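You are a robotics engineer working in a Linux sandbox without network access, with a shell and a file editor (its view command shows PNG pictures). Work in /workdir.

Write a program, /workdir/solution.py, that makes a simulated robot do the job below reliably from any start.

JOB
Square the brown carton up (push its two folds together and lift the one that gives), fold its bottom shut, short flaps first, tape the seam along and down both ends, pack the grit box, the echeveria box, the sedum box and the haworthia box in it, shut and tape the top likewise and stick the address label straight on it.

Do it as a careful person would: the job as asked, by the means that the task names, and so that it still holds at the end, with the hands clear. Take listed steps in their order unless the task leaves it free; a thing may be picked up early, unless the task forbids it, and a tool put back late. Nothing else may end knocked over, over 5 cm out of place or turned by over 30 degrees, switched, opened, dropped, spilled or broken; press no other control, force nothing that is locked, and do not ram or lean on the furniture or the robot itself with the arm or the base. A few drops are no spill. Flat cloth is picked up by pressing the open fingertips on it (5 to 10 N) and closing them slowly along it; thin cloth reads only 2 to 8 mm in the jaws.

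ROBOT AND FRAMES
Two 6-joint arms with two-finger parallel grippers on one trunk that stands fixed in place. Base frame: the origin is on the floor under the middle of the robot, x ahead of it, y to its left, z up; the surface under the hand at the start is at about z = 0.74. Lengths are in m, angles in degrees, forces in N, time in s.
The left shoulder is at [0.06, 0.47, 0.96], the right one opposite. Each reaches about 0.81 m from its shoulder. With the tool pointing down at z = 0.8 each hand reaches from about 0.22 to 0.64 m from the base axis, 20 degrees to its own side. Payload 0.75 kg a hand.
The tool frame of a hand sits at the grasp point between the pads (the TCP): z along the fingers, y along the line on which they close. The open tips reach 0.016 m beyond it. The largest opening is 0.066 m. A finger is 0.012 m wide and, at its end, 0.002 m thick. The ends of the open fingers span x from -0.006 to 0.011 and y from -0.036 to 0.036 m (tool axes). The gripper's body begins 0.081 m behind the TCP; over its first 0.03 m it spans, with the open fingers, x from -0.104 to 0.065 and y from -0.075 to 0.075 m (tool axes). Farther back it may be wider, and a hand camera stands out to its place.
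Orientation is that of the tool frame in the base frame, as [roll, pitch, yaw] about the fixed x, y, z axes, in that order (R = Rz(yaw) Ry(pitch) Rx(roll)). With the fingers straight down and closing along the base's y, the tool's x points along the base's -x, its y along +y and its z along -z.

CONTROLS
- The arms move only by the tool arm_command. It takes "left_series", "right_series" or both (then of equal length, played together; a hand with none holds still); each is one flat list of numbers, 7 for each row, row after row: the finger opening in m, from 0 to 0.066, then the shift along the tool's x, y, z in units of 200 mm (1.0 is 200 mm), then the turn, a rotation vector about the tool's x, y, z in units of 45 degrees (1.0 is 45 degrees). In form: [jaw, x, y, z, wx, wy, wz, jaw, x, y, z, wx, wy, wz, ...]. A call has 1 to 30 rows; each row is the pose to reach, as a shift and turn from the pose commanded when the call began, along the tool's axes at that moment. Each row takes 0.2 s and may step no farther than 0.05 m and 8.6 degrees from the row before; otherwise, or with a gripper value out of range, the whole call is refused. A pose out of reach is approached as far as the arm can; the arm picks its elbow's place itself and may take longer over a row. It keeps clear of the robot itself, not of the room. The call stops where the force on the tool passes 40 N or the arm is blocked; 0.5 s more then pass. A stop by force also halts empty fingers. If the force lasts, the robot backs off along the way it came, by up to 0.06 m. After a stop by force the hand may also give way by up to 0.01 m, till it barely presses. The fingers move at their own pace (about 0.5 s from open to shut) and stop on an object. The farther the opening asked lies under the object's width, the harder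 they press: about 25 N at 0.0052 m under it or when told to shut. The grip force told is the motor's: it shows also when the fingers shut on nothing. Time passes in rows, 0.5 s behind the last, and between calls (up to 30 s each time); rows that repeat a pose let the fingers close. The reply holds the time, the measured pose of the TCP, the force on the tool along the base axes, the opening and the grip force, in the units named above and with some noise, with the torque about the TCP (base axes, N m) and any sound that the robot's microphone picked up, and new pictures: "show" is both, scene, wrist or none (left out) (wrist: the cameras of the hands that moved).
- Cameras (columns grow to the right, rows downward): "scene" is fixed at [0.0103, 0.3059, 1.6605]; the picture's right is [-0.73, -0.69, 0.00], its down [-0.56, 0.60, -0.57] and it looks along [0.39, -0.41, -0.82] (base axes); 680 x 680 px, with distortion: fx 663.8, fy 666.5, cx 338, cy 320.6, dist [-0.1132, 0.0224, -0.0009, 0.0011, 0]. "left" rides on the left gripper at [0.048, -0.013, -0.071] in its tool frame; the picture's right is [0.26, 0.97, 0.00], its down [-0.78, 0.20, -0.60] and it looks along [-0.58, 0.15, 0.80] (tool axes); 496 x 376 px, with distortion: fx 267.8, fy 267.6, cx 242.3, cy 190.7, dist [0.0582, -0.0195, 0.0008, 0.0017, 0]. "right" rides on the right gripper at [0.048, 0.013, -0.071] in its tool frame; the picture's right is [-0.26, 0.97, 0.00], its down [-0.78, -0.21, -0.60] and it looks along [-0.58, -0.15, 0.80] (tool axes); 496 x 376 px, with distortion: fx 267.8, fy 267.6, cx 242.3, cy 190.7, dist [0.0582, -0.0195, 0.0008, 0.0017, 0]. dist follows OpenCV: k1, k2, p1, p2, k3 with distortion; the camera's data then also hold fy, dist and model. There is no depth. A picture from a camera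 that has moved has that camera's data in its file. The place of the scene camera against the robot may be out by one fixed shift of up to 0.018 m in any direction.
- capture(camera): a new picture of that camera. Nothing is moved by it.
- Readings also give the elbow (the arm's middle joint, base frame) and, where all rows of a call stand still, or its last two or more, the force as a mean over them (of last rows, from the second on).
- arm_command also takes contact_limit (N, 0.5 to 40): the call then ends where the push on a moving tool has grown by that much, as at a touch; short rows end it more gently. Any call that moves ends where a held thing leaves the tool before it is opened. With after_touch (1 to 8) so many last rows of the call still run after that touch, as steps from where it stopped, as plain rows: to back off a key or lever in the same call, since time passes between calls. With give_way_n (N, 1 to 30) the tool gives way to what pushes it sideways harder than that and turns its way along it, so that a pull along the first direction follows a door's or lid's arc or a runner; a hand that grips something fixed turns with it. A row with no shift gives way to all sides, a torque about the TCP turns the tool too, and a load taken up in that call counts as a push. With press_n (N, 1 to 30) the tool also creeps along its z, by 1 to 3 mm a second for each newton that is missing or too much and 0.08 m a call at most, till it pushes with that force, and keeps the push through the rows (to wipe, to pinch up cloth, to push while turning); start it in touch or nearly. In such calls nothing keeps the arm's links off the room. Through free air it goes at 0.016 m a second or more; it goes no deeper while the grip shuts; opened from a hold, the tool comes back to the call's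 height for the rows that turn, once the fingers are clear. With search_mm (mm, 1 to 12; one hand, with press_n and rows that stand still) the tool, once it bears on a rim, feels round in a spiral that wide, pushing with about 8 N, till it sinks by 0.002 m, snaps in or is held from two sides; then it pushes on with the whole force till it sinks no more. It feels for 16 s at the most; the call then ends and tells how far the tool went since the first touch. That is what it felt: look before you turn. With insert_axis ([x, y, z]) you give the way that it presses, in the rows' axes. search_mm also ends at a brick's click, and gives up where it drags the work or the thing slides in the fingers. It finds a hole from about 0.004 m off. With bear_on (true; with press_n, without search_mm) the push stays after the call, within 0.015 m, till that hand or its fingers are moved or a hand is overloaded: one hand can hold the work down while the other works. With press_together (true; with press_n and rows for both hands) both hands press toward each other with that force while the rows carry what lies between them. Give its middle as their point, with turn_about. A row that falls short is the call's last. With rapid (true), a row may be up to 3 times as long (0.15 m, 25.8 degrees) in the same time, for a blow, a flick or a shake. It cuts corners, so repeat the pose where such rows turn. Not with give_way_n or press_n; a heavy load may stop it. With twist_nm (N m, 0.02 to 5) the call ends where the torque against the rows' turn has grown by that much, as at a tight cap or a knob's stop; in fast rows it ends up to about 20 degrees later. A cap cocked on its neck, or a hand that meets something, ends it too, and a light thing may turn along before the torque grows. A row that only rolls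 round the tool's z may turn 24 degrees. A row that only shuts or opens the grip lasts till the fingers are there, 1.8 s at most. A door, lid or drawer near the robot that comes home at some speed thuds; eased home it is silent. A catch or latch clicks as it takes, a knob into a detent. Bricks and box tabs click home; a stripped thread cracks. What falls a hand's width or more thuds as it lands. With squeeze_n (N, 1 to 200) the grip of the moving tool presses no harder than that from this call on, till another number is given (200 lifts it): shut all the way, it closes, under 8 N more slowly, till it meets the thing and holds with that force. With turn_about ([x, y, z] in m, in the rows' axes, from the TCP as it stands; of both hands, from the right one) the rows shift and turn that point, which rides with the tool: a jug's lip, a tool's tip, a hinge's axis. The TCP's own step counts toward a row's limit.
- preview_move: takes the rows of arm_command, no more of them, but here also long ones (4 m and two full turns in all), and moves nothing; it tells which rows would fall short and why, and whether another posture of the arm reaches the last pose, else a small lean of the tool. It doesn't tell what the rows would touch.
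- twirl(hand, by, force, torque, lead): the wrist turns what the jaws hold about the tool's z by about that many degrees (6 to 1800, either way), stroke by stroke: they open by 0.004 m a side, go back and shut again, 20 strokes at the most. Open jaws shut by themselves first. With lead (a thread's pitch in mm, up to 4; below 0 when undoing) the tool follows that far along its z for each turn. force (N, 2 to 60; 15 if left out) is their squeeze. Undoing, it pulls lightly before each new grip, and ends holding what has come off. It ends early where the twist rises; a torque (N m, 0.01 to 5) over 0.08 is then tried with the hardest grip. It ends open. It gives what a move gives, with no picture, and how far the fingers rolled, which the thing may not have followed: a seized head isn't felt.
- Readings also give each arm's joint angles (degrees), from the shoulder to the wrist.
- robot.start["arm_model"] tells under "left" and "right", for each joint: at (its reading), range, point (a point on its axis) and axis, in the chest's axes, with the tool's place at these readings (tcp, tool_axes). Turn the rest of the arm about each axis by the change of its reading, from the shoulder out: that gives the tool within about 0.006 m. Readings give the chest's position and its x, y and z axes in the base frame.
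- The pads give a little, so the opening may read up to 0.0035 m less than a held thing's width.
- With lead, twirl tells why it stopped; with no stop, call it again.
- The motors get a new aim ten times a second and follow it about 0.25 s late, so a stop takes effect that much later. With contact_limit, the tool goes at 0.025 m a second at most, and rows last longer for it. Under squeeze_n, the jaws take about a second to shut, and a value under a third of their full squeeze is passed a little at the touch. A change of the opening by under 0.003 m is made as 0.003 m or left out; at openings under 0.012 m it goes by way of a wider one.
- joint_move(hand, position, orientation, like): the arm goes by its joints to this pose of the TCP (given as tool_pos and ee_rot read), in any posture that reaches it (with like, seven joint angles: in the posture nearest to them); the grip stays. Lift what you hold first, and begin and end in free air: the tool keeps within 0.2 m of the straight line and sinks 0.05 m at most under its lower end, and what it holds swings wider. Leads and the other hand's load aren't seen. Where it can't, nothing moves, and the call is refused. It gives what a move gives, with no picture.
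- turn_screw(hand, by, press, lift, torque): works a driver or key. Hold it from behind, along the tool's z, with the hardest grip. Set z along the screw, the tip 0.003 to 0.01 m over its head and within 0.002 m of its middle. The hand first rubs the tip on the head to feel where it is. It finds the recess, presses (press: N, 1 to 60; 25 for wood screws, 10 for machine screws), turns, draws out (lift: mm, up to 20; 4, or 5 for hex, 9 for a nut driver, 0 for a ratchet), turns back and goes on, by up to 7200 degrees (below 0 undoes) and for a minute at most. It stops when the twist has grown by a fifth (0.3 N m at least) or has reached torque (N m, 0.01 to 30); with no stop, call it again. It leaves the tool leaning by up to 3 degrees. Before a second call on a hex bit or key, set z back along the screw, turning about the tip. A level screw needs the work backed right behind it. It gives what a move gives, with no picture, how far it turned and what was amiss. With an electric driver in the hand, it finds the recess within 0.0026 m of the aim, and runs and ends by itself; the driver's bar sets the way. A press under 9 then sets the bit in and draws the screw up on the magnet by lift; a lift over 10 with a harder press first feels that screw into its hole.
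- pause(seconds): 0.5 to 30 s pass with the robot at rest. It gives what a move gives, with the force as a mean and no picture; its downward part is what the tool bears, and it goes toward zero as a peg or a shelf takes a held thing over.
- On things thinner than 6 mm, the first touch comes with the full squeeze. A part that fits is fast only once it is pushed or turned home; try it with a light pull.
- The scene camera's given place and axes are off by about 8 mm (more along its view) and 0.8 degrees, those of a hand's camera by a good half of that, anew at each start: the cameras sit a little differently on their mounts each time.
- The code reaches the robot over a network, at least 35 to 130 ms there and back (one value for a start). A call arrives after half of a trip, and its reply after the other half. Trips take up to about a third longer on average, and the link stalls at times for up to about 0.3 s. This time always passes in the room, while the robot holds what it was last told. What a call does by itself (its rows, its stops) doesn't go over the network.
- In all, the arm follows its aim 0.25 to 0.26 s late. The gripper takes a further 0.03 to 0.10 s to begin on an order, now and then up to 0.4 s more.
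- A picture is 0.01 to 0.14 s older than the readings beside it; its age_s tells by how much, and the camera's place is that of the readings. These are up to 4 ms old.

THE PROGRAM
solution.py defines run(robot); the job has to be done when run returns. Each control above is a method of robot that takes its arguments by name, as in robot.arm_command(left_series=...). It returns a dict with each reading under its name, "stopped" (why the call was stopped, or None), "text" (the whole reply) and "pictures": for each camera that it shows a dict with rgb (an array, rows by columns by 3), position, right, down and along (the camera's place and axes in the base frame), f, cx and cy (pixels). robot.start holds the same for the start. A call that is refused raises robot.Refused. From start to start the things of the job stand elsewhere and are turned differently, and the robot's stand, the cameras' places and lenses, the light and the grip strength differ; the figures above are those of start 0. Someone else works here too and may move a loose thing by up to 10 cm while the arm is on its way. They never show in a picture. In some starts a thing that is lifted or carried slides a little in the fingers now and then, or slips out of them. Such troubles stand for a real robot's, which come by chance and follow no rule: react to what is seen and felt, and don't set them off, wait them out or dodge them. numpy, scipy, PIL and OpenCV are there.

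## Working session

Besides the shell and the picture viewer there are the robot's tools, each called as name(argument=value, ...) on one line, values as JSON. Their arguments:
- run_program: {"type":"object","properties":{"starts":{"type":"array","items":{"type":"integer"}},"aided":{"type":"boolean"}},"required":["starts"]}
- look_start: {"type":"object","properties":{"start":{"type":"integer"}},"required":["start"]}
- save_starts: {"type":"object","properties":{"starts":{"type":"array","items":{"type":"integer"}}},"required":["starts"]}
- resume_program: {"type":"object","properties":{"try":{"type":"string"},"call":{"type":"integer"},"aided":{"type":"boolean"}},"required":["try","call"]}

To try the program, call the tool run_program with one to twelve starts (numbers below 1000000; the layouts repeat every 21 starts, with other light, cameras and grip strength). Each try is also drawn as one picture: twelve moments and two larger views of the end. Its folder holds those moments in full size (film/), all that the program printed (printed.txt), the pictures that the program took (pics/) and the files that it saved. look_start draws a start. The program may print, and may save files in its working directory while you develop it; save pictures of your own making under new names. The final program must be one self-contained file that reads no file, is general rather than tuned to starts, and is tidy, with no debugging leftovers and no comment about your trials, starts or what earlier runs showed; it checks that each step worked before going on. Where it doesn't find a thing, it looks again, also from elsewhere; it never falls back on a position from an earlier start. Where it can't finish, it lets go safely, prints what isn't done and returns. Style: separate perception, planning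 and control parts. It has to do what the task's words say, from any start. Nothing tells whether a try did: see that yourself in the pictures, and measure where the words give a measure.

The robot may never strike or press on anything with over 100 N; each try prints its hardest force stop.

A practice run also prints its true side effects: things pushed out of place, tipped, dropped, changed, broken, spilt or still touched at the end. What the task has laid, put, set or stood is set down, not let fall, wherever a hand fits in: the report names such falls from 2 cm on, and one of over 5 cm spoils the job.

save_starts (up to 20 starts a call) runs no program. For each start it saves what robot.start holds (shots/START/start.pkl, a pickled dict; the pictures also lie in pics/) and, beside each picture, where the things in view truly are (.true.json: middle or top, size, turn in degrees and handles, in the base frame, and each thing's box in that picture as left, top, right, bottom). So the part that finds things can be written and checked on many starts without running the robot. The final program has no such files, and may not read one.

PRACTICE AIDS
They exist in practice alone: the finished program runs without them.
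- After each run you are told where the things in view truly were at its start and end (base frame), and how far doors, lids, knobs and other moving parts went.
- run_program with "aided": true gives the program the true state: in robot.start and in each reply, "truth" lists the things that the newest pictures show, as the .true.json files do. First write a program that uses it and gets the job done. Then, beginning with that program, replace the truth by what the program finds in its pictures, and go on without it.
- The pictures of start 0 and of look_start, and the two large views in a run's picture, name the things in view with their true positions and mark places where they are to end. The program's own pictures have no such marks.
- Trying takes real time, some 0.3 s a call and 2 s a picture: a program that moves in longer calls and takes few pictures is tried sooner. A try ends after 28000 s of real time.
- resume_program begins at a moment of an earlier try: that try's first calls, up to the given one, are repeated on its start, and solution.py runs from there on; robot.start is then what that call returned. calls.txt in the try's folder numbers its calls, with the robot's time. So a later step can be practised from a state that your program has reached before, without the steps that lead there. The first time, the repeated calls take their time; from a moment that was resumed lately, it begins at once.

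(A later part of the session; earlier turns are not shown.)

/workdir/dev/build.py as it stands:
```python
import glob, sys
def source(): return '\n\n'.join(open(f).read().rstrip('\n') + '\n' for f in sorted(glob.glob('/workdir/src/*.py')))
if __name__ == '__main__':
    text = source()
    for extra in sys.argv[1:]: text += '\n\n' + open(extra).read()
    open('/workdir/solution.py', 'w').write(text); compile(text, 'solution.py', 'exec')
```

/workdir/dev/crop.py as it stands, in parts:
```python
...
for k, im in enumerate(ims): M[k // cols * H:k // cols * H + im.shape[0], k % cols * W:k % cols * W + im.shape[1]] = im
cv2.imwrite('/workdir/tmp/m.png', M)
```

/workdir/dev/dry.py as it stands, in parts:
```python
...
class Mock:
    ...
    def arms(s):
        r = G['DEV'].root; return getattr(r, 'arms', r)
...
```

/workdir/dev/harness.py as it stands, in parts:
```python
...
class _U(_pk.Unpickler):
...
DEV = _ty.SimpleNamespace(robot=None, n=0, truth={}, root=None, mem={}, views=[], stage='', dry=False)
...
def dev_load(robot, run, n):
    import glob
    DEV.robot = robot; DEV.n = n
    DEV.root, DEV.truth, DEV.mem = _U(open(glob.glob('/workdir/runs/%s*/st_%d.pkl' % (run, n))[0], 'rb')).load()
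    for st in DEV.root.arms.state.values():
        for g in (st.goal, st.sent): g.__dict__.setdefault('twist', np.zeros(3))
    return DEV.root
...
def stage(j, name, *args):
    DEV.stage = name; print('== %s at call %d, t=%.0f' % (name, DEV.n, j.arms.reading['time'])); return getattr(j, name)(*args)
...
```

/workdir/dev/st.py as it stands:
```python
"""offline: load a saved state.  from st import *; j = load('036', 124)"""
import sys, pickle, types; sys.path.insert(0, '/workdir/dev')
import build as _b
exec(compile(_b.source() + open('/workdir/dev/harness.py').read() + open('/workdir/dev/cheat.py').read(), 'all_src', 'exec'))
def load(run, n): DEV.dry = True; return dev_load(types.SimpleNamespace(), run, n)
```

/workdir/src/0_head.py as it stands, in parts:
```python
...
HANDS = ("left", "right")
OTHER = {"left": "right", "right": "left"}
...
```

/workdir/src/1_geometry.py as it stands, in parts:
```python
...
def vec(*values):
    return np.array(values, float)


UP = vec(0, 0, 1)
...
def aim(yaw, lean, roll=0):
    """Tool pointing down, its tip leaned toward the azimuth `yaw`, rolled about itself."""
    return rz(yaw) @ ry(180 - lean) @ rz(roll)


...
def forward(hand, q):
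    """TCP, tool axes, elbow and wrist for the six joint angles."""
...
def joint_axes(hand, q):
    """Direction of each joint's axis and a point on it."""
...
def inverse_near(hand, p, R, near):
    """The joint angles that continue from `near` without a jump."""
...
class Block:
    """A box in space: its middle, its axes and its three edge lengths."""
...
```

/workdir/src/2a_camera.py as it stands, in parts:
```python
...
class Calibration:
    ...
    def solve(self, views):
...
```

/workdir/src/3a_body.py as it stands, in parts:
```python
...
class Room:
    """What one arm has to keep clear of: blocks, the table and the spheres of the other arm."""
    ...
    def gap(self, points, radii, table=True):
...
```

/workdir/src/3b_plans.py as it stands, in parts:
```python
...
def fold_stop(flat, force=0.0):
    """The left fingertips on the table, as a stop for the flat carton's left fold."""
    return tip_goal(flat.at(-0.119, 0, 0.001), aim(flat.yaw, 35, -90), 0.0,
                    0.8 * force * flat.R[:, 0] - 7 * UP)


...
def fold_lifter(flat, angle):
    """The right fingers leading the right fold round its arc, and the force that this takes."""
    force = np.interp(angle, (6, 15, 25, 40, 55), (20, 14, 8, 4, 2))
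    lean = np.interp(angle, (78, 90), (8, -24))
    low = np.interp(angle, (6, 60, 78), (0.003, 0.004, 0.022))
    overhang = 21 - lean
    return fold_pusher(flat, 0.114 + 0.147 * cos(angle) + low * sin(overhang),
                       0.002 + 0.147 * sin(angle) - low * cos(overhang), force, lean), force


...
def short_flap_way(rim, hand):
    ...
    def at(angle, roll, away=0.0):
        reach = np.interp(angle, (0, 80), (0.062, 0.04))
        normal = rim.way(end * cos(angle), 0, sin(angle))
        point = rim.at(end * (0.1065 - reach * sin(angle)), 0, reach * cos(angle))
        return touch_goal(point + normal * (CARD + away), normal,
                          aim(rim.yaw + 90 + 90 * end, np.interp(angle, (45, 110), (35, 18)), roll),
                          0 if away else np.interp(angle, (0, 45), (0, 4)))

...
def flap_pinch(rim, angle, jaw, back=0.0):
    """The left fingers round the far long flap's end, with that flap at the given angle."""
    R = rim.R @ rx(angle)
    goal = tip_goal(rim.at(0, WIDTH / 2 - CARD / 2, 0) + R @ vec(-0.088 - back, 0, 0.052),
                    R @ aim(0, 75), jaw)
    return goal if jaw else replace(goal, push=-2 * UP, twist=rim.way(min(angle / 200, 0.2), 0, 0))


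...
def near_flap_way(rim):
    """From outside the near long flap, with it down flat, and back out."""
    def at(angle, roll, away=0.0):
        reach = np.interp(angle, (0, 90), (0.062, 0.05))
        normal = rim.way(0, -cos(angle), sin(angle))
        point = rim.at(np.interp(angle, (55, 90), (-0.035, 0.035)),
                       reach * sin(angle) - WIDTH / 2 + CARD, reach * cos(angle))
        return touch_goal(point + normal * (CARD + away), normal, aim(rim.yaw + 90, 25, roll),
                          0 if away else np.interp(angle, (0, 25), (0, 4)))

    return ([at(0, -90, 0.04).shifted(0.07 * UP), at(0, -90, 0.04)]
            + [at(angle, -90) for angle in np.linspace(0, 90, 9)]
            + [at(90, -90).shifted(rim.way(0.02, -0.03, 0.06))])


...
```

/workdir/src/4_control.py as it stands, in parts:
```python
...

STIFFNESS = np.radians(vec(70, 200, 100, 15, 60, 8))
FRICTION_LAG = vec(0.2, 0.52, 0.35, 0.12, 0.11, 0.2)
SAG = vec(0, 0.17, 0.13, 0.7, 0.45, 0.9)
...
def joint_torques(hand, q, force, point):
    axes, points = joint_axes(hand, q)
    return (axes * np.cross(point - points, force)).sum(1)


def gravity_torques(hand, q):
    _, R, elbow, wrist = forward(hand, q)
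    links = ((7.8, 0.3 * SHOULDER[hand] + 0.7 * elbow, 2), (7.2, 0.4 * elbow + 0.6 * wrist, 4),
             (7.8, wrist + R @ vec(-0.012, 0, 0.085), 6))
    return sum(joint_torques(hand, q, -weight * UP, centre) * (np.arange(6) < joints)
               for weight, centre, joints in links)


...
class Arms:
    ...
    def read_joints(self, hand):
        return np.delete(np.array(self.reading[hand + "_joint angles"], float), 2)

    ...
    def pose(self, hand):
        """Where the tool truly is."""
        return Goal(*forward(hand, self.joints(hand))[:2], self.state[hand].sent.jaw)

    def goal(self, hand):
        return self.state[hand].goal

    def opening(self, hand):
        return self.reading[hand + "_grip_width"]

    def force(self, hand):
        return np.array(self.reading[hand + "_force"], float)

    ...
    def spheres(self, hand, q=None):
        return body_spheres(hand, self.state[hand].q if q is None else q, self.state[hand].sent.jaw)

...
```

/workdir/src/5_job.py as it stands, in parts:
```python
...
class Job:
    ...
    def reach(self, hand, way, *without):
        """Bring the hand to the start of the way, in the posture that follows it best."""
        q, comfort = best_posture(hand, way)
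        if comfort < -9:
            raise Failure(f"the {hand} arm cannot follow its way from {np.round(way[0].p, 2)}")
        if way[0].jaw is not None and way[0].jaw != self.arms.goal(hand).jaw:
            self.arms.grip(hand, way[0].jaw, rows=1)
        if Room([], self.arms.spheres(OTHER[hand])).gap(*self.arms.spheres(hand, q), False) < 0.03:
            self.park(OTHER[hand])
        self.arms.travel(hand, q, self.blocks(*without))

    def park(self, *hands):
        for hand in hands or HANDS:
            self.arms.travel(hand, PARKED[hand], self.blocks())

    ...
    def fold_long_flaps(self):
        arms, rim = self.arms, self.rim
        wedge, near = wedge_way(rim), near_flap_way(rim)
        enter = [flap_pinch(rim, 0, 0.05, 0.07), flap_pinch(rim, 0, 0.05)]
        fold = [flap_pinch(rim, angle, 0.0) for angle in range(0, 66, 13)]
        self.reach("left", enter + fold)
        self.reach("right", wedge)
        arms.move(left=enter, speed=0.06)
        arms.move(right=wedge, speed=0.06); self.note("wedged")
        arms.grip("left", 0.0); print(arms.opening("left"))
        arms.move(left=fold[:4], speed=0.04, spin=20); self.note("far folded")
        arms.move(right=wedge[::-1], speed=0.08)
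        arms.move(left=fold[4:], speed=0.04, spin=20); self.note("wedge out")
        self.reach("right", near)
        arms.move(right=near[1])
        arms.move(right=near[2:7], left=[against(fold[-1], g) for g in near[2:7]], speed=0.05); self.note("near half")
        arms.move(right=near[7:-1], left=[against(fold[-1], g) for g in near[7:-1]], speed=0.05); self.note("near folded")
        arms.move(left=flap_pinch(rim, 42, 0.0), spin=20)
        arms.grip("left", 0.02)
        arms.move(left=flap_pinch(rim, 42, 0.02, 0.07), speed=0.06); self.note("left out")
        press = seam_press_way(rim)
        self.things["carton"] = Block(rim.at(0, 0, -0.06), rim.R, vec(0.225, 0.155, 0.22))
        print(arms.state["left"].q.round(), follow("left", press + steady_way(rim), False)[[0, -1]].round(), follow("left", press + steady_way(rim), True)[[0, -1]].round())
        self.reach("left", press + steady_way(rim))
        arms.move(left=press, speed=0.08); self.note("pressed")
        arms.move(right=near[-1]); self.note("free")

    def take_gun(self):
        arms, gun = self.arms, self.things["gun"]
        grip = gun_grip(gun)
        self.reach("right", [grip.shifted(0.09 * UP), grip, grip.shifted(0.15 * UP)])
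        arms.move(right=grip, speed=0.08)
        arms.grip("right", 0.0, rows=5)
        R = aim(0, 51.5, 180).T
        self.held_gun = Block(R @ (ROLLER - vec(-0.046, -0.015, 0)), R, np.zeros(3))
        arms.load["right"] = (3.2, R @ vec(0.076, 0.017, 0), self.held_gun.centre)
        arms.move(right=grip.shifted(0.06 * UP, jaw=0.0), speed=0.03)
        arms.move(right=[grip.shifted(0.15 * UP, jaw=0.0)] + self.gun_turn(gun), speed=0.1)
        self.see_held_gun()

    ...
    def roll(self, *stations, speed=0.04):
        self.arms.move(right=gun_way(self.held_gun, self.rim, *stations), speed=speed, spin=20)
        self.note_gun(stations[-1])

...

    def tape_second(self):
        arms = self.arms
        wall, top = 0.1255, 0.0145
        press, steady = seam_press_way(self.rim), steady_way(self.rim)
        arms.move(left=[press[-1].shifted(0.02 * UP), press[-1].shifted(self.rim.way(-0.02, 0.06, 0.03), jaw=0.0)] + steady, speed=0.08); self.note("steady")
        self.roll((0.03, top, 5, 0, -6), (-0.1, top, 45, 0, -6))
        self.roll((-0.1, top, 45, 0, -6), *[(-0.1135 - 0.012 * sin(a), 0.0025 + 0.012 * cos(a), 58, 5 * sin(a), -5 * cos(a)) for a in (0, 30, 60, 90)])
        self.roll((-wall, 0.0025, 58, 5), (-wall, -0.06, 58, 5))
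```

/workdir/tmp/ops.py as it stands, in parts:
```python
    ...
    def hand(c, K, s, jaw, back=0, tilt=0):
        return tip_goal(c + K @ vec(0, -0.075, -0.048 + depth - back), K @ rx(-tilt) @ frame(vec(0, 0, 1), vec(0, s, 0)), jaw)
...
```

View /workdir/runs/039_start13/film.png

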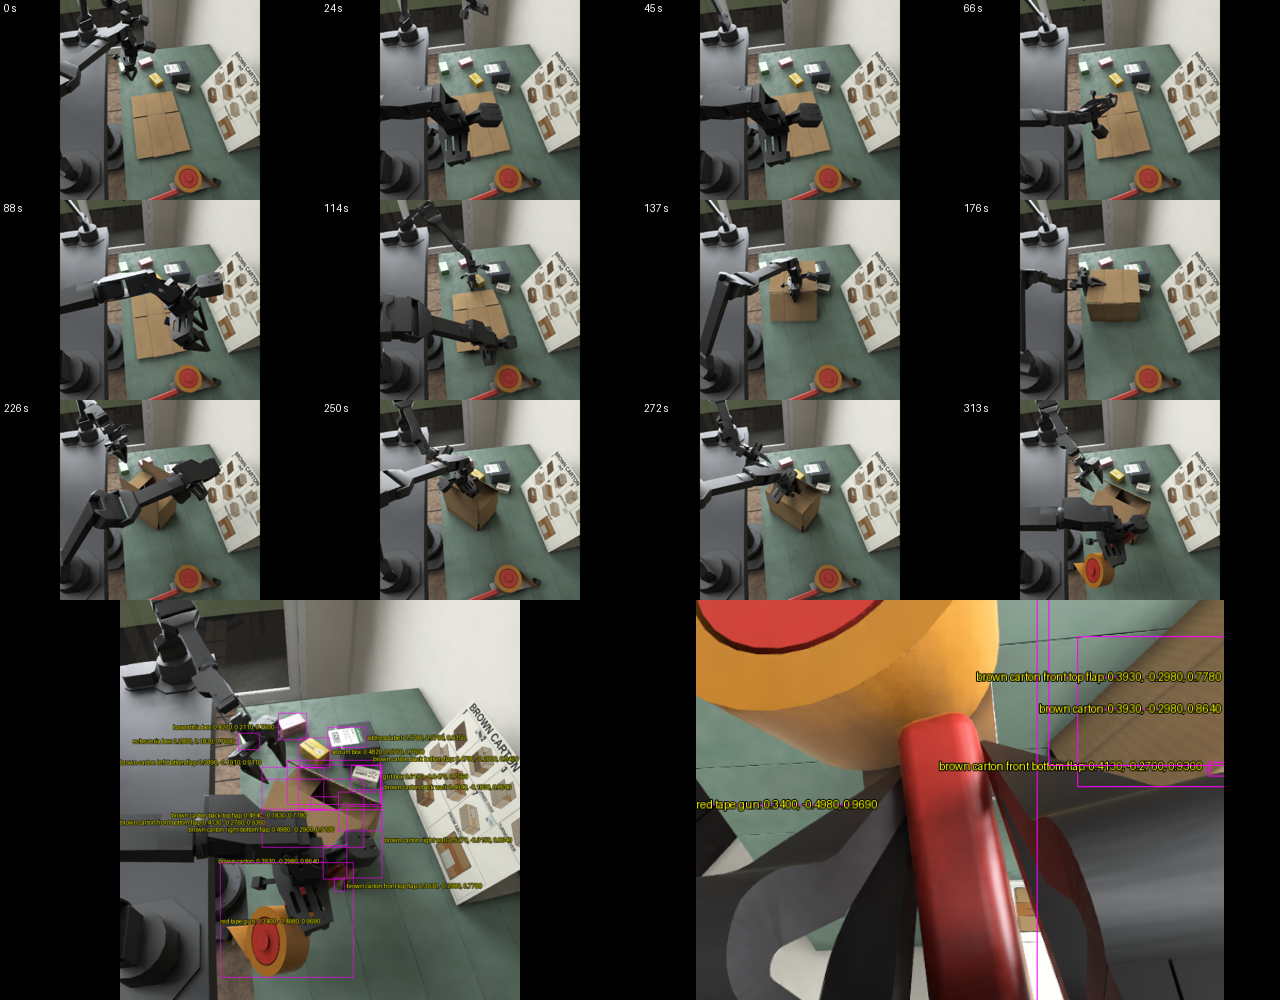

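```bash
cd /workdir && cat > tmp/t.py <<'EOF'
import sys,glob; sys.path.insert(0,'/workdir/dev')
from st import *
for h in HANDS:
    E,T,Gv=[],[],[]
    for f in glob.glob('runs/03[6-9]*/st_*.pkl'):
        j=load(f[5:8],int(f.split('st_')[-1][:-4])); a=j.arms; q=a.read_joints(h); s=a.state[h].sent; qs=inverse_near(h,s.p,s.R,q)
        if qs is None or abs(q[4])<15: continue
        ax,_=joint_axes(h,q); tau=joint_torques(h,q,a.force(h),forward(h,q)[0])+ax@np.array(a.reading[h+'_moment'])
        E.append(qs-q); T.append(tau); Gv.append(gravity_torques(h,q))
    E,T,Gv=map(np.array,(E,T,Gv))
    for k in range(6):
        A=np.c_[np.radians(E[:,k]),Gv[:,k],np.ones(len(E))]; r=least_squares(lambda c:A@c+T[:,k],np.linalg.lstsq(A,-T[:,k],rcond=None)[0],loss='soft_l1',f_scale=.1); c=r.x
        print(h,k,c.round(2),'res %.2f'%np.median(np.abs(r.fun)),'range',E[:,k].min().round(1),E[:,k].max().round(1))
EOF
python3 tmp/t.py
```

```text
left 0 [81.04  0.    0.08] res 0.26 range -0.5 4.2
left 1 [89.13  0.34 -0.06] res 0.68 range -2.3 3.5
left 2 [141.68   0.59  -0.96] res 0.45 range -1.7 2.3
left 3 [10.14  0.12  0.01] res 0.11 range -5.1 2.6
left 4 [72.55  0.68  0.25] res 0.29 range -2.0 0.6
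left 5 [ 6.88  0.59 -0.02] res 0.04 range -1.0 3.1
right 0 [73.41  0.   -0.01] res 0.24 range -2.6 6.1
right 1 [80.45  0.05  0.99] res 0.57 range -2.7 2.2
right 2 [134.89   0.48  -0.56] res 0.37 range -1.7 0.8
right 3 [53.92  0.76  0.01] res 0.16 range -0.9 4.1
right 4 [29.69  2.   -0.02] res 0.39 range -1.8 1.1
right 5 [8.96 0.26 0.01] res 0.03 range -0.7 2.7
```

```bash
cd /workdir && cat > tmp/t.py <<'EOF'
import sys,glob; sys.path.insert(0,'/workdir/dev')
from st import *
np.set_printoptions(precision=1)
for run,n,h in (('036',96,'left'),('036',96,'right'),('036',98,'left'),('036',98,'right'),('036',106,'right'),('036',112,'right'),('037',187,'right'),('038',229,'left'),('039',200,'left'),('038',160+36,'right')):
    j=load(run,n); a=j.arms; q=a.read_joints(h); s=a.state[h].sent; qs=inverse_near(h,s.p,s.R,q)
    ax,pt=joint_axes(h,q); tau=joint_torques(h,q,a.force(h),forward(h,q)[0])+ax@np.array(a.reading[h+'_moment'])
    e=qs-q+SAG*gravity_torques(h,q); J=np.c_[np.cross(ax,forward(h,q)[0]-pt),ax]; w=np.linalg.solve(J,-STIFFNESS*e)
    print(run,n,h[0],'e',e,'tau',tau,'F',a.force(h),'model',w[:3],'ff',a.goal(h).push)
EOF
python3 tmp/t.py
```

```text
036 96 l e [-0.2  2.4  1.   0.2 -0.2 -0.6] tau [ 0.7 -9.1 -3.   0.1  0.7  0.1] F [-5.3  4.3 18.7] model [-10.2   9.7  17.3] ff [ 0.  0. -7.]
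036 96 r e [ 0.   1.1  0.3 -0.2 -0.2  0. ] tau [-0.2 -4.9 -2.1  0.2  0.2 -0. ] F [-0.5 -0.6 13.8] model [-4.7 -0.1 10.9] ff [ 0.  0. -4.]
036 98 l e [ 3.9  1.5  0.   2.5 -1.1 -0. ] tau [-5.6 -5.7  1.8 -2.2  1.7 -0.1] F [-6.3 22.7 17.6] model [-1.4 15.1 13.2] ff [  0.  -11.2  -7. ]
036 98 r e [ 6.1 -0.6 -0.4  3.4  0.3  0.8] tau [-8.7  1.   1.3 -3.3 -0.9 -0.4] F [ -1.3 -24.6  -1.4] model [  1.8 -20.2  -5.1] ff [-0. 14.  0.]
036 106 r e [ 1.7  2.4  0.6  1.  -1.7  0.5] tau [-1.8 -8.6 -1.  -1.2  3.6 -0.2] F [-10.2 -10.8  22.8] model [-12.6 -13.   17.6] ff [-0.  2.  0.]
036 112 r e [ 1.   1.4 -0.5  0.5 -0.5  0.1] tau [-1.3 -2.5  1.8 -0.3  2.6  0. ] F [ -8.5 -10.8   7.8] model [-15.  -18.    7.6] ff [-0.  2.  0.]
037 187 r e [-0.1  1.2  1.2  0.1 -0.   0.1] tau [ 0.4 -4.7 -3.3  0.1 -0.7 -0. ] F [-1.4 -0.2 10.6] model [-2.6 -2.   9.8] ff [ 0.  0. -4.]
038 229 l e [ 0.3  4.8  2.8 -5.5  0.4 -0.9] tau [ -2.  -18.7 -11.8   6.   -2.    0.4] F [ 4.3 -0.2 27.8] model [-31.6  30.8  20.2] ff [  0.   0. -15.]
039 200 l e [ 0.1  0.6  0.7  0.  -0.2  0.2] tau [ 0.5 -1.1 -1.  -0.  -0.4 -0. ] F [ 0.1 -1.7  1.8] model [ 0.7 -0.9  4.7] ff [  0.   0. -12.]
038 196 r e [ 0.3 -0.6 -0.5 -0.3  0.1 -0. ] tau [-0.1  1.1  0.8 -0.   0.   0. ] F [ 0.7  0.5 -2.6] model [ 3.2  1.6 -4.1] ff [0. 0. 0.]
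```

```bash
cd /workdir && cat > tmp/t.py <<'EOF'
import sys,glob; sys.path.insert(0,'/workdir/dev')
from st import *
E,T,Gv=[],[],[]
for f in glob.glob('runs/02[3-9]*/st_*.pkl')+glob.glob('runs/03*/st_*.pkl'):
    import st; DEV.robot=None
    try: root=st._U(open(f,'rb')).load()[0]
    except Exception as e: continue
    a=getattr(root,'arms',root)
    for h in HANDS:
        q=a.read_joints(h); s=a.state[h].sent; qs=inverse_near(h,s.p,s.R,q)
        if qs is None or abs(q[4])<25: continue
        ax,_=joint_axes(h,q); tau=joint_torques(h,q,a.force(h),forward(h,q)[0])+ax@np.array(a.reading[h+'_moment'])
        E.append(qs-q); T.append(-tau); Gv.append(gravity_torques(h,q))
E,T,Gv=map(np.array,(E,T,Gv)); im=np.full((560,1260,3),255,np.uint8)
for k in range(6):
    e=E[:,k]+SAG[k]*Gv[:,k]; m=np.abs(e)>1.1; print(k,m.sum(),np.percentile(T[m,k]/np.radians(e[m]),[15,50,85]).round(0))
    ox,oy=210+420*(k%3),140+280*(k//3); sx,sy=200/max(np.abs(e).max(),1),130/np.abs(T[:,k]).max()
    cv2.line(im,(ox-200,oy),(ox+200,oy),(200,200,200)); cv2.line(im,(ox,oy-130),(ox,oy+130),(200,200,200)); cv2.putText(im,'q%d e %.1f tau %.1f'%(k+1,200/sx,130/sy),(ox-200,oy-115),0,.5,0)
    for x,y in zip(e,T[:,k]): cv2.circle(im,(int(ox+sx*x),int(oy-sy*y)),1,(200,0,0),-1)
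cv2.imwrite('tmp/m.png',im)
EOF
python3 tmp/t.py
```

```text
0 89 [63. 77. 97.]
1 237 [ 11. 201. 250.]
2 124 [122. 205. 262.]
3 108 [41. 51. 67.]
4 51 [ 70.  84. 148.]
5 27 [ 4. 24. 28.]
```

View /workdir/tmp/m.png

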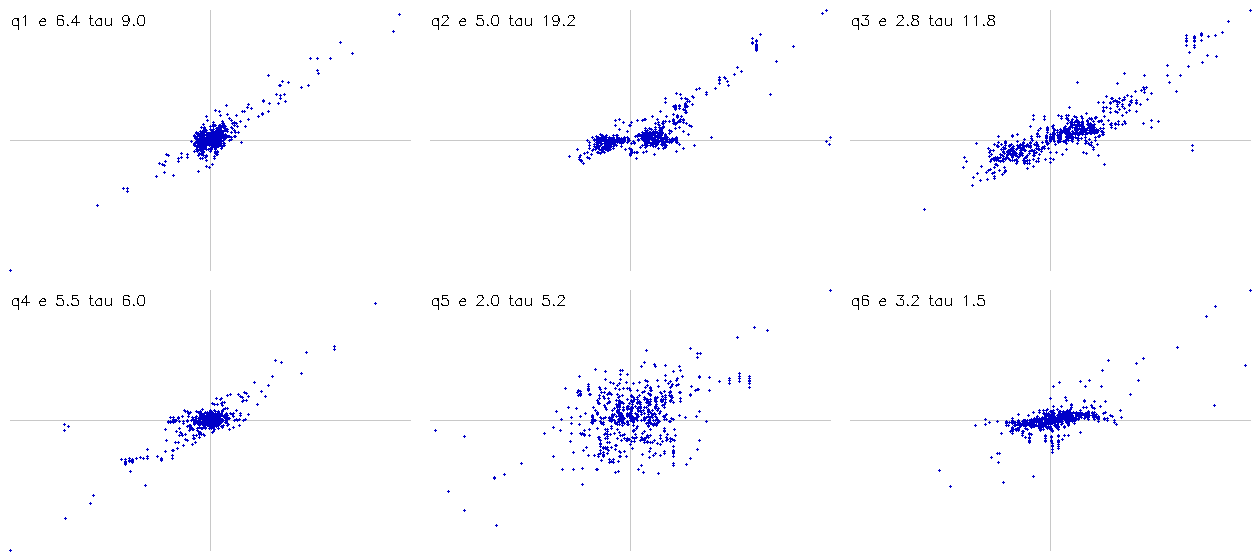

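```bash
cd /workdir
python3 - <<'EOF'
s=open('src/4_control.py').read()
s=s.replace("vec(70, 200, 100, 15, 60, 8)","vec(80, 215, 215, 55, 105, 26)")
open('src/4_control.py','w').write(s)
s=open('src/3b_plans.py').read()
s=s.replace("np.interp(angle, (0, 45), (0, 4))","np.interp(angle, (0, 45), (0, 6))").replace("np.interp(angle, (0, 25), (0, 4))","np.interp(angle, (0, 25), (0, 5))")
s=s.replace("min(angle / 200, 0.2)","min(angle / 130, 0.3)").replace("push=-2 * UP, twist","push=-3 * UP, twist")
s=s.replace("at(0, -90, 0.04)","at(0, 90, 0.04)").replace("at(angle, -90)","at(angle, 90)").replace("at(90, -90)","at(90, 90)")
s=s.replace("np.interp(angle, (55, 90), (-0.035, 0.035))","np.interp(angle, (45, 80), (-0.035, 0.035))")
s=s.replace("(20, 14, 8, 4, 2)","(22, 16, 10, 5, 3)").replace("- 7 * UP)","- 9 * UP)")
open('src/3b_plans.py','w').write(s)
s=open('src/5_job.py').read()
s=s.replace('''        if Room([], self.arms.spheres(OTHER[hand])).gap(*self.arms.spheres(hand, q), False) < 0.03:
            self.park(OTHER[hand])
''','')
import re
s=re.sub(r'        print\(arms.state.*\n','',s)
s=s.replace('Block(rim.at(0, 0, -0.06), rim.R, vec(0.225, 0.155, 0.22))','Block(rim.at(0, 0, -0.055), rim.R, vec(0.225, 0.155, 0.23))')
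s=s.replace('arms.load["right"] = (3.2,','arms.load["right"] = (3.8,').replace("aim(0, 51.5, 180)","aim(0, 53.5, 180)")
s=s.replace(", -6)",", -7)")
open('src/5_job.py','w').write(s)
EOF
./go 20
```

```text
== fold_long_flaps at call 163, t=226
0.0
== take_gun at call 206, t=226
   held gun [0.112 0.036 0.151] true [-0.199  0.004  0.244] False turn [-22.1 123.8 -11.4]
== tape_first at call 216, t=226
== tape_second at call 225, t=226
end at call 234 real 1 s
dry run ok, calls up to 234
```

resume_program(try="037_start13", call=163, aided=true)

```text
start 13: the program ran to its end; ended at 352 s after 71 calls; force stops 0; side effects: post gun is still touched; plant carton back bottom is still touched; picture: runs/040_start13/film.png
truly, at the start (base frame, m): brown carton middle [0.43, -0.155, 0.742], turned -90.0 degrees; grit box middle [0.615, -0.047, 0.756], turned 151.0 degrees; brown carton inside top [0.388, -0.155, 0.818], turned -90.0 degrees; echeveria box middle [0.28, 0.183, 0.76], turned 100.0 degrees; sedum box middle [0.469, 0.041, 0.76], turned 115.0 degrees; haworthia box middle [0.427, 0.211, 0.76], turned -160.0 degrees; address label middle [0.578, 0.07, 0.815], turned -90.0 degrees; brown carton left bottom flap middle [0.348, -0.12, 0.748], turned to 0.0 degrees (shut 90.0, open 0.0); brown carton front bottom flap middle [0.344, -0.155, 0.742], turned to 0.0 degrees (shut 90.0, open 0.0); brown carton left wall middle [0.43, -0.12, 0.748], turned to 2.0 degrees (shut 90.0, open 0.0); brown carton left top flap middle [0.512, -0.12, 0.748], turned to 0.0 degrees (shut 90.0, open 0.0); brown carton back bottom flap middle [0.344, -0.305, 0.751], turned to 0.0 degrees (shut 90.0, open 0.0); brown carton front top flap middle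 [0.516, -0.155, 0.742], turned to 0.0 degrees (shut 90.0, open 0.0); brown carton back wall middle [0.43, -0.305, 0.751], turned to 178.0 degrees (shut 90.0, open 0.0); brown carton right bottom flap middle [0.347, -0.34, 0.744], turned to -0.0 degrees (shut 90.0, open 0.0); brown carton right wall middle [0.43, -0.34, 0.744], turned to 2.0 degrees (shut 90.0, open 0.0)
truly, at the end (base frame, m): brown carton middle [0.257, -0.086, 0.864], turned -43.0 degrees; grit box middle [0.615, -0.047, 0.756], turned 151.0 degrees; brown carton inside top [0.309, -0.03, 0.906], turned -43.0 degrees; echeveria box middle [0.28, 0.183, 0.76], turned 100.0 degrees; sedum box middle [0.482, 0.076, 0.76], turned 124.0 degrees; haworthia box middle [0.427, 0.211, 0.76], turned -160.0 degrees; address label middle [0.578, 0.07, 0.815], turned -90.0 degrees; brown carton right bottom flap middle [0.359, -0.079, 0.908], turned to 90.0 degrees (shut 90.0, open 0.0); brown carton right wall middle [0.389, -0.104, 0.864], turned to 92.4 degrees (shut 90.0, open 0.0); red tape gun middle [0.282, -0.014, 1.008], turned -51.0 degrees; brown carton left bottom flap middle [0.254, 0.023, 0.909], turned to 90.0 degrees (shut 90.0, open 0.0); brown carton back bottom flap middle [0.331, 0.002, 0.912], turned to 90.3 degrees (shut 90.0, open 0.0); brown carton front bottom flap middle [0.283, -0.058, 0.912], turned to 90.3 degrees (shut 90.0, open 0.0); brown carton back wall middle [0.356, 0.031, 0.864], turned to 87.6 degrees (shut 90.0, open 0.0); brown carton left wall middle [0.225, 0.048, 0.865], turned to 92.4 degrees (shut 90.0, open 0.0); brown carton right top flap middle [0.388, -0.104, 0.781], turned to 0.1 degrees (shut 90.0, open 0.0)
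truly, parts that move: brown carton left bottom flap turns from 90 (shut) to 0 (open) degrees: 0 at the start, 0 to 99.4 on the way, 90 at the end; brown carton front bottom flap turns from 90 (shut) to 0 (open) degrees: 0 at the start, 0 to 90.3 on the way, 90.3 at the end; brown carton left wall turns from 90 (shut) to 0 (open) degrees: 2 at the start, 2 to 92.4 on the way, 92.4 at the end; brown carton left top flap turns from 90 (shut) to 0 (open) degrees: 0 at the start, 0 to 4 on the way, 4 at the end; brown carton back bottom flap turns from 90 (shut) to 0 (open) degrees: 0 at the start, 0 to 90.3 on the way, 90.3 at the end; brown carton front top flap turns from 90 (shut) to 0 (open) degrees: 0 at the start, -0.6 to 2.8 on the way, 0.8 at the end; brown carton back wall turns from 90 (shut) to 0 (open) degrees: 178 at the start, 87.6 to 178 on the way, 87.6 at the end; brown carton right bottom flap turns from 90 (shut) to 0 (open) degrees: -0 at the start, -0 to 99.4 on the way, 90 at the end
9
0.0025
178 far folded L e[3 2 4] F[-1  4  4] R e[0 0 0] F[1 0 1] [ 0.408 -0.153  0.864] yaw -48 Z[-0.  0. -1.] bbf=37 fbf=0 lbf=99 lw=89 rbf=99
181 wedge out L e[2 1 4] F[0 4 6] R e[ 0 -1 -1] F[-1  0 -1] [ 0.408 -0.154  0.864] yaw -48 Z[-0.  0. -1.] bbf=64 fbf=0 lbf=88 lw=90 rbf=88
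187 near half L e[4 1 2] F[2 8 6] R e[ 0  1 -2] F[-6 -5  4] [ 0.411 -0.152  0.864] yaw -47 Z[-0.  0. -1.] bbf=66 fbf=52 lbf=88 lw=88 rbf=89
189 near folded L e[4 0 1] F[ 2 -2  3] R e[-7 11  1] F[-4  2 12] [ 0.414 -0.156  0.864] yaw -47 Z[-0.  0. -1.] bbf=66 fbf=90 lbf=90 lw=92 rbf=90
193 left out L e[ 1  1 -2] F[ 2 -5 -3] R e[-6 11  1] F[-3  4 10] [ 0.415 -0.156  0.864] yaw -46 Z[-0.  0. -1.] bbf=38 fbf=90 lbf=90 lw=92 rbf=90
201 pressed L e[9 5 1] F[ 1  3 18] R e[-6 10  0] F[-4  3 12] [ 0.415 -0.156  0.864] yaw -47 Z[-0.  0. -1.] bbf=90 fbf=90 lbf=90 lw=92 rbf=90
203 free L e[6 2 1] F[ 1  1 18] R e[ 1  1 -3] F[ 0  1 -4] [ 0.412 -0.159  0.864] yaw -47 Z[-0.  0. -1.] bbf=90 fbf=90 lbf=90 lw=92 rbf=90
== take_gun at call 206, t=290
   held gun [0.112 0.036 0.151] true [0.115 0.037 0.139] True turn [-0.  -4.2  0.3]
== tape_first at call 216, t=312
218 aim [160. -50.] -45 fk [161   1 -48] true [159   2 -53] k -45 F [-7 -6 -5] w 0.0216 carton [  0   0 -47] 0 bbf=90 fbf=90 lbf=90 lw=92 rbf=90
220 aim [126. -50.] -45 fk [123   0 -52] true [126   3 -64] k -43 F [13  5 -4] w 0.0220 carton [  0   0 -47] 0 bbf=90 fbf=90 lbf=90 lw=92 rbf=90
   call 221 {'heard': 'rip, rip'}
   call 222 {'heard': 'rip'}
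223 aim [107.  14.] 15 fk [121  -9   6] true [126  -7   2] k 17 F [5 4 0] w 0.0216 carton [  0  -1 -47] 0 bbf=90 fbf=90 lbf=90 lw=92 rbf=90
   call 224 {'heard': 'rip'}
225 aim [30. 14.] 5 fk [ 87 -15   0] true [126 -12  -4] k 21 F [12  4 -5] w 0.0266 carton [ -2  -4 -47] -1 bbf=90 fbf=90 lbf=90 lw=92 rbf=90
== tape_second at call 225, t=332
   call 226 {'heard': 'snap'}
227 steady L e[ 1  2 -5] F[ 0  0 18] R e[ -3   1 -15] F[ 4  3 -3] [ 0.307 -0.028  0.865] yaw -43 Z[-0.01  0.01 -1.  ] bbf=90 fbf=90 lbf=90 lw=92? rbf=90
230 aim [-100.   14.] 45 fk [-98  -3  11] true [-76   1  16] k 50 F [ 6 -3  0] w 0.0227 carton [-168   13  -46] 4 bbf=90 fbf=90 lbf=90 lw=92? rbf=90
232 aim [-126.    3.] 58 fk [-109    1   11] true [-97   2  14] k 61 F [ 3 -3  0] w 0.0220 carton [-168   13  -46] 4 bbf=90 fbf=90 lbf=90 lw=92 rbf=90
234 aim [-126.  -60.] 58 fk [-101   13  -24] true [-69   4  15] k 77 F [-1  1 11] w 0.0284 carton [-168   13  -46] 4 bbf=90 fbf=90 lbf=90 lw=92 rbf=90
end at call 234 real 153 s
```

```bash
cd /workdir && head -14 runs/040*/printed.txt | cut -c1-150
```

```text
== fold_long_flaps at call 163, t=226
175 wedged L e[-1  0  1] F[-2  3  1] R e[0 0 1] F[0 0 2] [ 0.408 -0.152  0.864] yaw -48 Z[-0.  0. -1.] bbf=0 fbf=0 lbf=99 lw=90 rbf=99
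0.0025
178 far folded L e[3 2 4] F[-1  4  4] R e[0 0 0] F[1 0 1] [ 0.408 -0.153  0.864] yaw -48 Z[-0.  0. -1.] bbf=37 fbf=0 lbf=99 lw=89 rbf=99
181 wedge out L e[2 1 4] F[0 4 6] R e[ 0 -1 -1] F[-1  0 -1] [ 0.408 -0.154  0.864] yaw -48 Z[-0.  0. -1.] bbf=64 fbf=0 lbf=88 lw=90 rbf=88
187 near half L e[4 1 2] F[2 8 6] R e[ 0  1 -2] F[-6 -5  4] [ 0.411 -0.152  0.864] yaw -47 Z[-0.  0. -1.] bbf=66 fbf=52 lbf=88 lw=88 rbf=89
189 near folded L e[4 0 1] F[ 2 -2  3] R e[-7 11  1] F[-4  2 12] [ 0.414 -0.156  0.864] yaw -47 Z[-0.  0. -1.] bbf=66 fbf=90 lbf=90 lw=92 rbf=90
193 left out L e[ 1  1 -2] F[ 2 -5 -3] R e[-6 11  1] F[-3  4 10] [ 0.415 -0.156  0.864] yaw -46 Z[-0.  0. -1.] bbf=38 fbf=90 lbf=90 lw=92 rbf=90
201 pressed L e[9 5 1] F[ 1  3 18] R e[-6 10  0] F[-4  3 12] [ 0.415 -0.156  0.864] yaw -47 Z[-0.  0. -1.] bbf=90 fbf=90 lbf=90 lw=92 rbf=90
203 free L e[6 2 1] F[ 1  1 18] R e[ 1  1 -3] F[ 0  1 -4] [ 0.412 -0.159  0.864] yaw -47 Z[-0.  0. -1.] bbf=90 fbf=90 lbf=90 lw=92 rbf=90
== take_gun at call 206, t=290
   held gun [0.112 0.036 0.151] true [0.115 0.037 0.139] True turn [-0.  -4.2  0.3]
== tape_first at call 216, t=312
218 aim [160. -50.] -45 fk [161   1 -48] true [159   2 -53] k -45 F [-7 -6 -5] w 0.0216 carton [  0   0 -47] 0 bbf=90 fbf=90 lbf=90 lw=92 rbf=90
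```

```bash
cd /workdir && cat > tmp/t.py <<'EOF'
import sys,glob; sys.path.insert(0,'/workdir/dev')
from st import *
for n in range(217,227):
    j=load('040',n); a=j.arms; loc=lambda P: np.round((P.p+P.R@j.held_gun.centre-j.rim.centre)@j.rim.R*1000)
    print(n,'goal',loc(a.goal('right')),'fk',loc(a.pose('right')),'F',(a.force('right')@j.rim.R).round(),'M',(np.array(a.reading['right_moment'])@j.rim.R).round(1),a.opening('right'))
EOF
python3 tmp/t.py; ls runs/040*/pics/*.png | wc -l; python3 dev/crop.py 040 3 1.9 220 200 480 440 10 11 12 13 14 15
```

```text
217 goal [160.  -0. -50.] fk [161.   1. -48.] F [-7. -6. -5.] M [-0.  -0.2  0. ] 0.0216
218 goal [160.  -0. -50.] fk [161.   1. -48.] F [-7. -6. -5.] M [-0.  -0.2  0. ] 0.0216
219 goal [125.  -0. -50.] fk [123.  -0. -52.] F [13.  5. -4.] M [-0.1 -0.7  0.2] 0.022
220 goal [125.  -0. -50.] fk [123.  -0. -52.] F [13.  5. -4.] M [-0.1 -0.7  0.2] 0.022
221 goal [125.  -0.  22.] fk [123.   1.  20.] F [ 6.  5. -2.] M [-0.   0.1  0.1] 0.022
222 goal [107.  -0.  14.] fk [121.  -9.   6.] F [ 5.  4. -0.] M [-0.1 -0.4  0.1] 0.0216
223 goal [107.  -0.  14.] fk [121.  -9.   6.] F [ 5.  4. -0.] M [-0.1 -0.4  0.1] 0.0216
224 goal [30. -0. 14.] fk [ 87. -15.   0.] F [12.  4. -5.] M [ 0.2 -2.   0.2] 0.0266
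225 goal [30. -0. 14.] fk [ 87. -15.   0.] F [12.  4. -5.] M [ 0.2 -2.   0.2] 0.0266
226 goal [30. -0. 14.] fk [ 26. -10.  -1.] F [ 0.  5. -3.] M [-0.   0.1  0. ] 0.022
19
```

View /workdir/tmp/m.png

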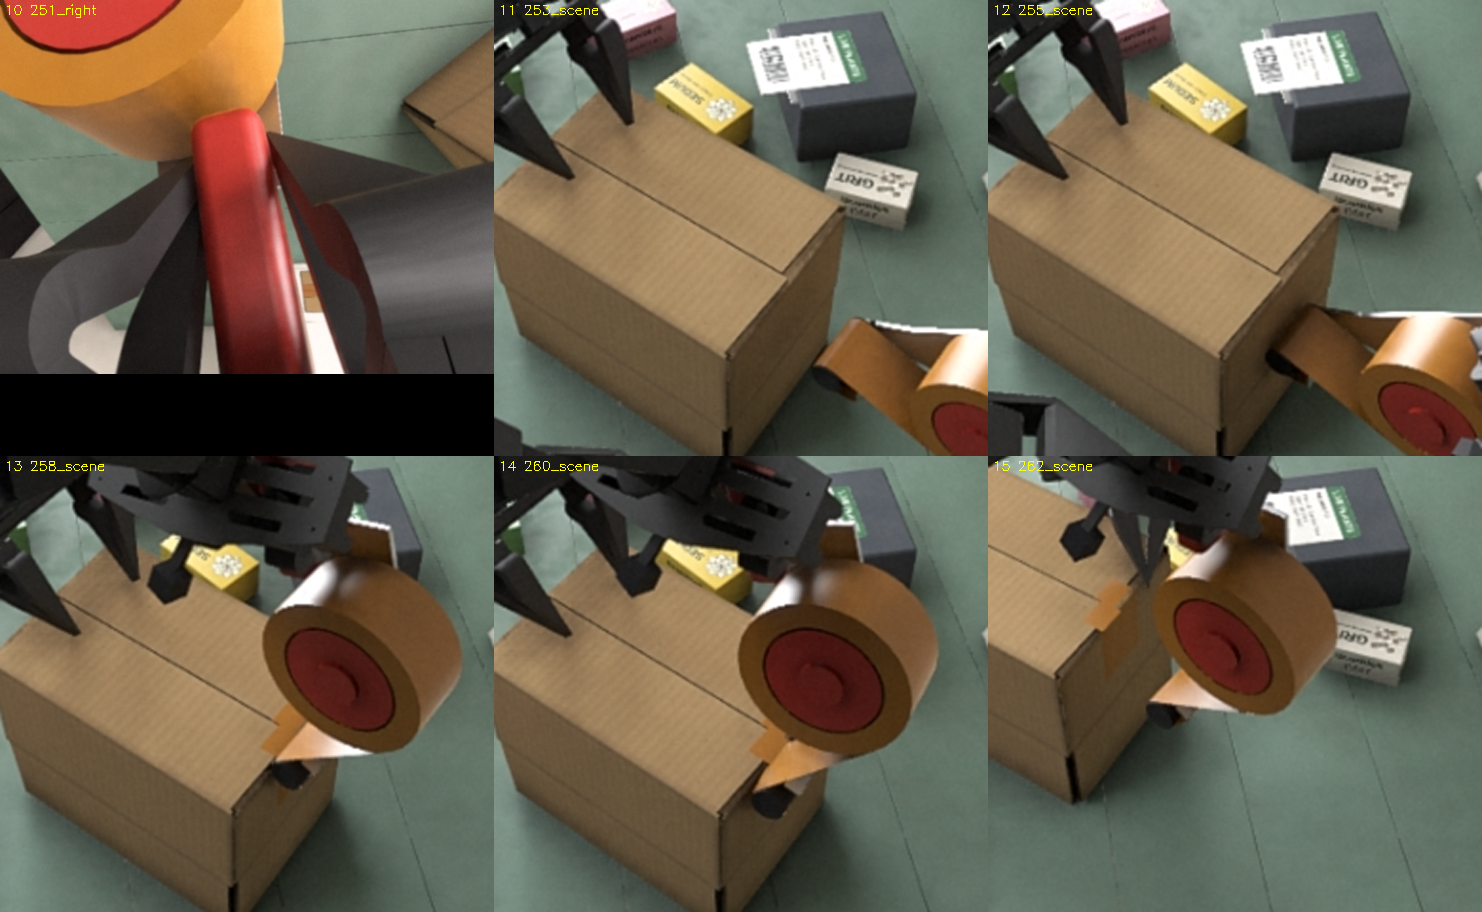

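```bash
cd /workdir && python3 - <<'EOF'
s=open('src/5_job.py').read()
a=s.index('        self.roll((wall, -0.05, -45, -7), (wall, -0.005'); b=s.index('    def tape_second')
s=s[:a]+'''        self.tape_first2()

    def tape_first2(self):
        wall, top = 0.1255, 0.0145
        self.roll((wall, -0.05, -45, -7), (wall, 0.0, -30, -5, 2), (wall, 0.01, -25, 0, 2), (wall, 0.042, -10, 0, 1))
        self.roll((wall, 0.042, -10, 0, 1), (0.085, 0.04, 10, -1))
        self.roll((0.085, 0.04, 10, -1), (0.085, top, 15, -1, 0), (0.085, top, 15, 0, -7))
        self.roll((0.085, top, 15, 0, -7), (0.098, top, 15, 1, -7))
        self.roll((0.098, top, 15, 0, -7), (0.09, top, 15, -3, -7), (0.02, top, 5, -3, -7))
        self.roll((0.02, top, 5, 0, -7), (0.02, top, 5, 0, -7))

'''+s[b:]
s=s.replace("self.roll((0.03, top, 5, 0, -7), (-0.1, top, 45, 0, -7))","self.roll((0.02, top, 5, -3, -7), (-0.095, top, 45, -3, -7))").replace("self.roll((-0.1, top, 45, 0, -7),","self.roll((-0.095, top, 45, -3, -7),")
open('src/5_job.py','w').write(s)
EOF
cat > tmp/e.py <<'EOF'
def trial(robot):
    j = dev_load(robot, '040', 220)
    stage(j, 'tape_first2')
    if not DEV.dry: assert j.arms.opening('right') < 0.023
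    stage(j, 'tape_second')
EOF
./go 3
```

```text
== tape_second at call 232, t=320
end at call 241 real 0 s
dry run ok, calls up to 241
```

resume_program(try="040_start13", call=220, aided=true)

```text
start 13: the program ran to its end; ended at 357 s after 21 calls; force stops 0; side effects: plant carton back bottom is still touched; post gun is still touched; picture: runs/041_start13/film.png
truly, at the start (base frame, m): brown carton middle [0.43, -0.155, 0.742], turned -90.0 degrees; grit box middle [0.615, -0.047, 0.756], turned 151.0 degrees; brown carton inside top [0.388, -0.155, 0.818], turned -90.0 degrees; echeveria box middle [0.28, 0.183, 0.76], turned 100.0 degrees; sedum box middle [0.469, 0.041, 0.76], turned 115.0 degrees; haworthia box middle [0.427, 0.211, 0.76], turned -160.0 degrees; address label middle [0.578, 0.07, 0.815], turned -90.0 degrees; brown carton left bottom flap middle [0.348, -0.12, 0.748], turned to 0.0 degrees (shut 90.0, open 0.0); brown carton front bottom flap middle [0.344, -0.155, 0.742], turned to 0.0 degrees (shut 90.0, open 0.0); brown carton left wall middle [0.43, -0.12, 0.748], turned to 2.0 degrees (shut 90.0, open 0.0); brown carton left top flap middle [0.512, -0.12, 0.748], turned to 0.0 degrees (shut 90.0, open 0.0); brown carton back bottom flap middle [0.344, -0.305, 0.751], turned to 0.0 degrees (shut 90.0, open 0.0); brown carton front top flap middle [0.516, -0.155, 0.742], turned to 0.0 degrees (shut 90.0, open 0.0); brown carton back wall middle [0.43, -0.305, 0.751], turned to 178.0 degrees (shut 90.0, open 0.0); brown carton right bottom flap middle [0.347, -0.34, 0.744], turned to -0.0 degrees (shut 90.0, open 0.0); brown carton right wall middle [0.43, -0.34, 0.744], turned to 2.0 degrees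 (shut 90.0, open 0.0)
truly, at the end (base frame, m): brown carton middle [0.36, -0.213, 0.864], turned -47.0 degrees; grit box middle [0.615, -0.047, 0.756], turned 151.0 degrees; brown carton inside top [0.416, -0.16, 0.906], turned -47.0 degrees; echeveria box middle [0.28, 0.183, 0.76], turned 100.0 degrees; sedum box middle [0.482, 0.076, 0.76], turned 124.0 degrees; haworthia box middle [0.427, 0.211, 0.76], turned -160.0 degrees; address label middle [0.578, 0.07, 0.815], turned -90.0 degrees; brown carton back bottom flap middle [0.439, -0.129, 0.912], turned to 90.3 degrees (shut 90.0, open 0.0); brown carton left bottom flap middle [0.364, -0.103, 0.908], turned to 90.0 degrees (shut 90.0, open 0.0); red tape gun middle [0.28, -0.008, 1.008], turned -52.0 degrees; brown carton back wall middle [0.467, -0.103, 0.864], turned to 87.7 degrees (shut 90.0, open 0.0); brown carton left wall middle [0.337, -0.077, 0.864], turned to 92.3 degrees (shut 90.0, open 0.0); brown carton front bottom flap middle [0.388, -0.187, 0.912], turned to 90.3 degrees (shut 90.0, open 0.0); brown carton right bottom flap middle [0.463, -0.213, 0.908], turned to 90.0 degrees (shut 90.0, open 0.0); brown carton back top flap middle [0.467, -0.103, 0.778], turned to -0.4 degrees (shut 90.0, open 0.0); brown carton left top flap middle [0.339, -0.078, 0.782], turned to 4.0 degrees (shut 90.0, open 0.0)
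truly, parts that move: brown carton left bottom flap turns from 90 (shut) to 0 (open) degrees: 0 at the start, 0 to 99.4 on the way, 90 at the end; brown carton front bottom flap turns from 90 (shut) to 0 (open) degrees: 0 at the start, 0 to 90.3 on the way, 90.3 at the end; brown carton left wall turns from 90 (shut) to 0 (open) degrees: 2 at the start, 2 to 92.4 on the way, 92.3 at the end; brown carton left top flap turns from 90 (shut) to 0 (open) degrees: 0 at the start, 0 to 4 on the way, 4 at the end; brown carton back bottom flap turns from 90 (shut) to 0 (open) degrees: 0 at the start, 0 to 90.3 on the way, 90.3 at the end; brown carton front top flap turns from 90 (shut) to 0 (open) degrees: 0 at the start, -0.6 to 2.8 on the way, 2.8 at the end; brown carton back wall turns from 90 (shut) to 0 (open) degrees: 178 at the start, 87.6 to 178 on the way, 87.7 at the end; brown carton right bottom flap turns from 90 (shut) to 0 (open) degrees: -0 at the start, -0 to 99.4 on the way, 90 at the end
== tape_first2 at call 220, t=320
   call 221 {'heard': 'rip'}
222 aim [126.  42.] -10 fk [124   2  43] true [130   5  35] k -9 F [ 5  6 -2] w 0.0220 carton [  0  -1 -47] 0 bbf=90 fbf=90 lbf=90 lw=92 rbf=90
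224 aim [85. 40.] 10 fk [80  1 39] true [83  5 34] k 10 F [ 2  6 -2] w 0.0220 carton [  0  -1 -47] 0 bbf=90 fbf=90 lbf=90 lw=92 rbf=90
   call 225 {'heard': 'snap, rip'}
226 aim [85. 14.] 15 fk [82  3 19] true [86  4 14] k 15 F [0 4 7] w 0.0216 carton [  0  -1 -47] 0 bbf=90 fbf=90 lbf=90 lw=92 rbf=90
   call 227 {'heard': 'rip'}
228 aim [98. 14.] 15 fk [98  1 19] true [100   3  14] k 15 F [-3 -3  2] w 0.0216 carton [  0  -1 -47] 0 bbf=90 fbf=90 lbf=90 lw=92 rbf=90
   call 229 {'heard': 'rip, rip'}
230 aim [20. 14.] 5 fk [ 9  2 19] true [12  1 14] k 4 F [2 1 5] w 0.0216 carton [  0  -1 -47] 0 bbf=90 fbf=90 lbf=90 lw=92 rbf=90
232 aim [20. 14.] 5 fk [11  2 19] true [11  2 15] k 4 F [-1 -1  1] w 0.0220 carton [  0  -1 -47] 0 bbf=90 fbf=90 lbf=90 lw=92 rbf=90
== tape_second at call 232, t=338
234 steady L e[0 0 2] F[-1  0 18] R e[-4  4  5] F[-1  0  1] [ 0.412 -0.16   0.864] yaw -47 Z[-0.  0. -1.] bbf=90 fbf=90 lbf=90 lw=92 rbf=90
   call 235 {'heard': 'rip, rip, rip'}
   call 236 {'heard': 'rip, rip'}
237 aim [-95.  14.] 45 fk [-104   -2   11] true [-96  -5  14] k 46 F [ 4 -3  1] w 0.0220 carton [  0   2 -47] 0 bbf=90 fbf=90 lbf=90 lw=92 rbf=90
239 aim [-126.    3.] 58 fk [-110    1   12] true [-106    1   14] k 60 F [ 2 -3 -1] w 0.0220 carton [  0   2 -47] 0 bbf=90 fbf=90 lbf=90 lw=92 rbf=90
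   call 240 {'heard': 'rip'}
241 aim [-126.  -60.] 58 fk [-100   12  -25] true [-75   3  15] k 77 F [-2  2 10] w 0.0284 carton [  0   2 -47] 0 bbf=90 fbf=90 lbf=90 lw=92 rbf=90
end at call 241 real 62 s
```

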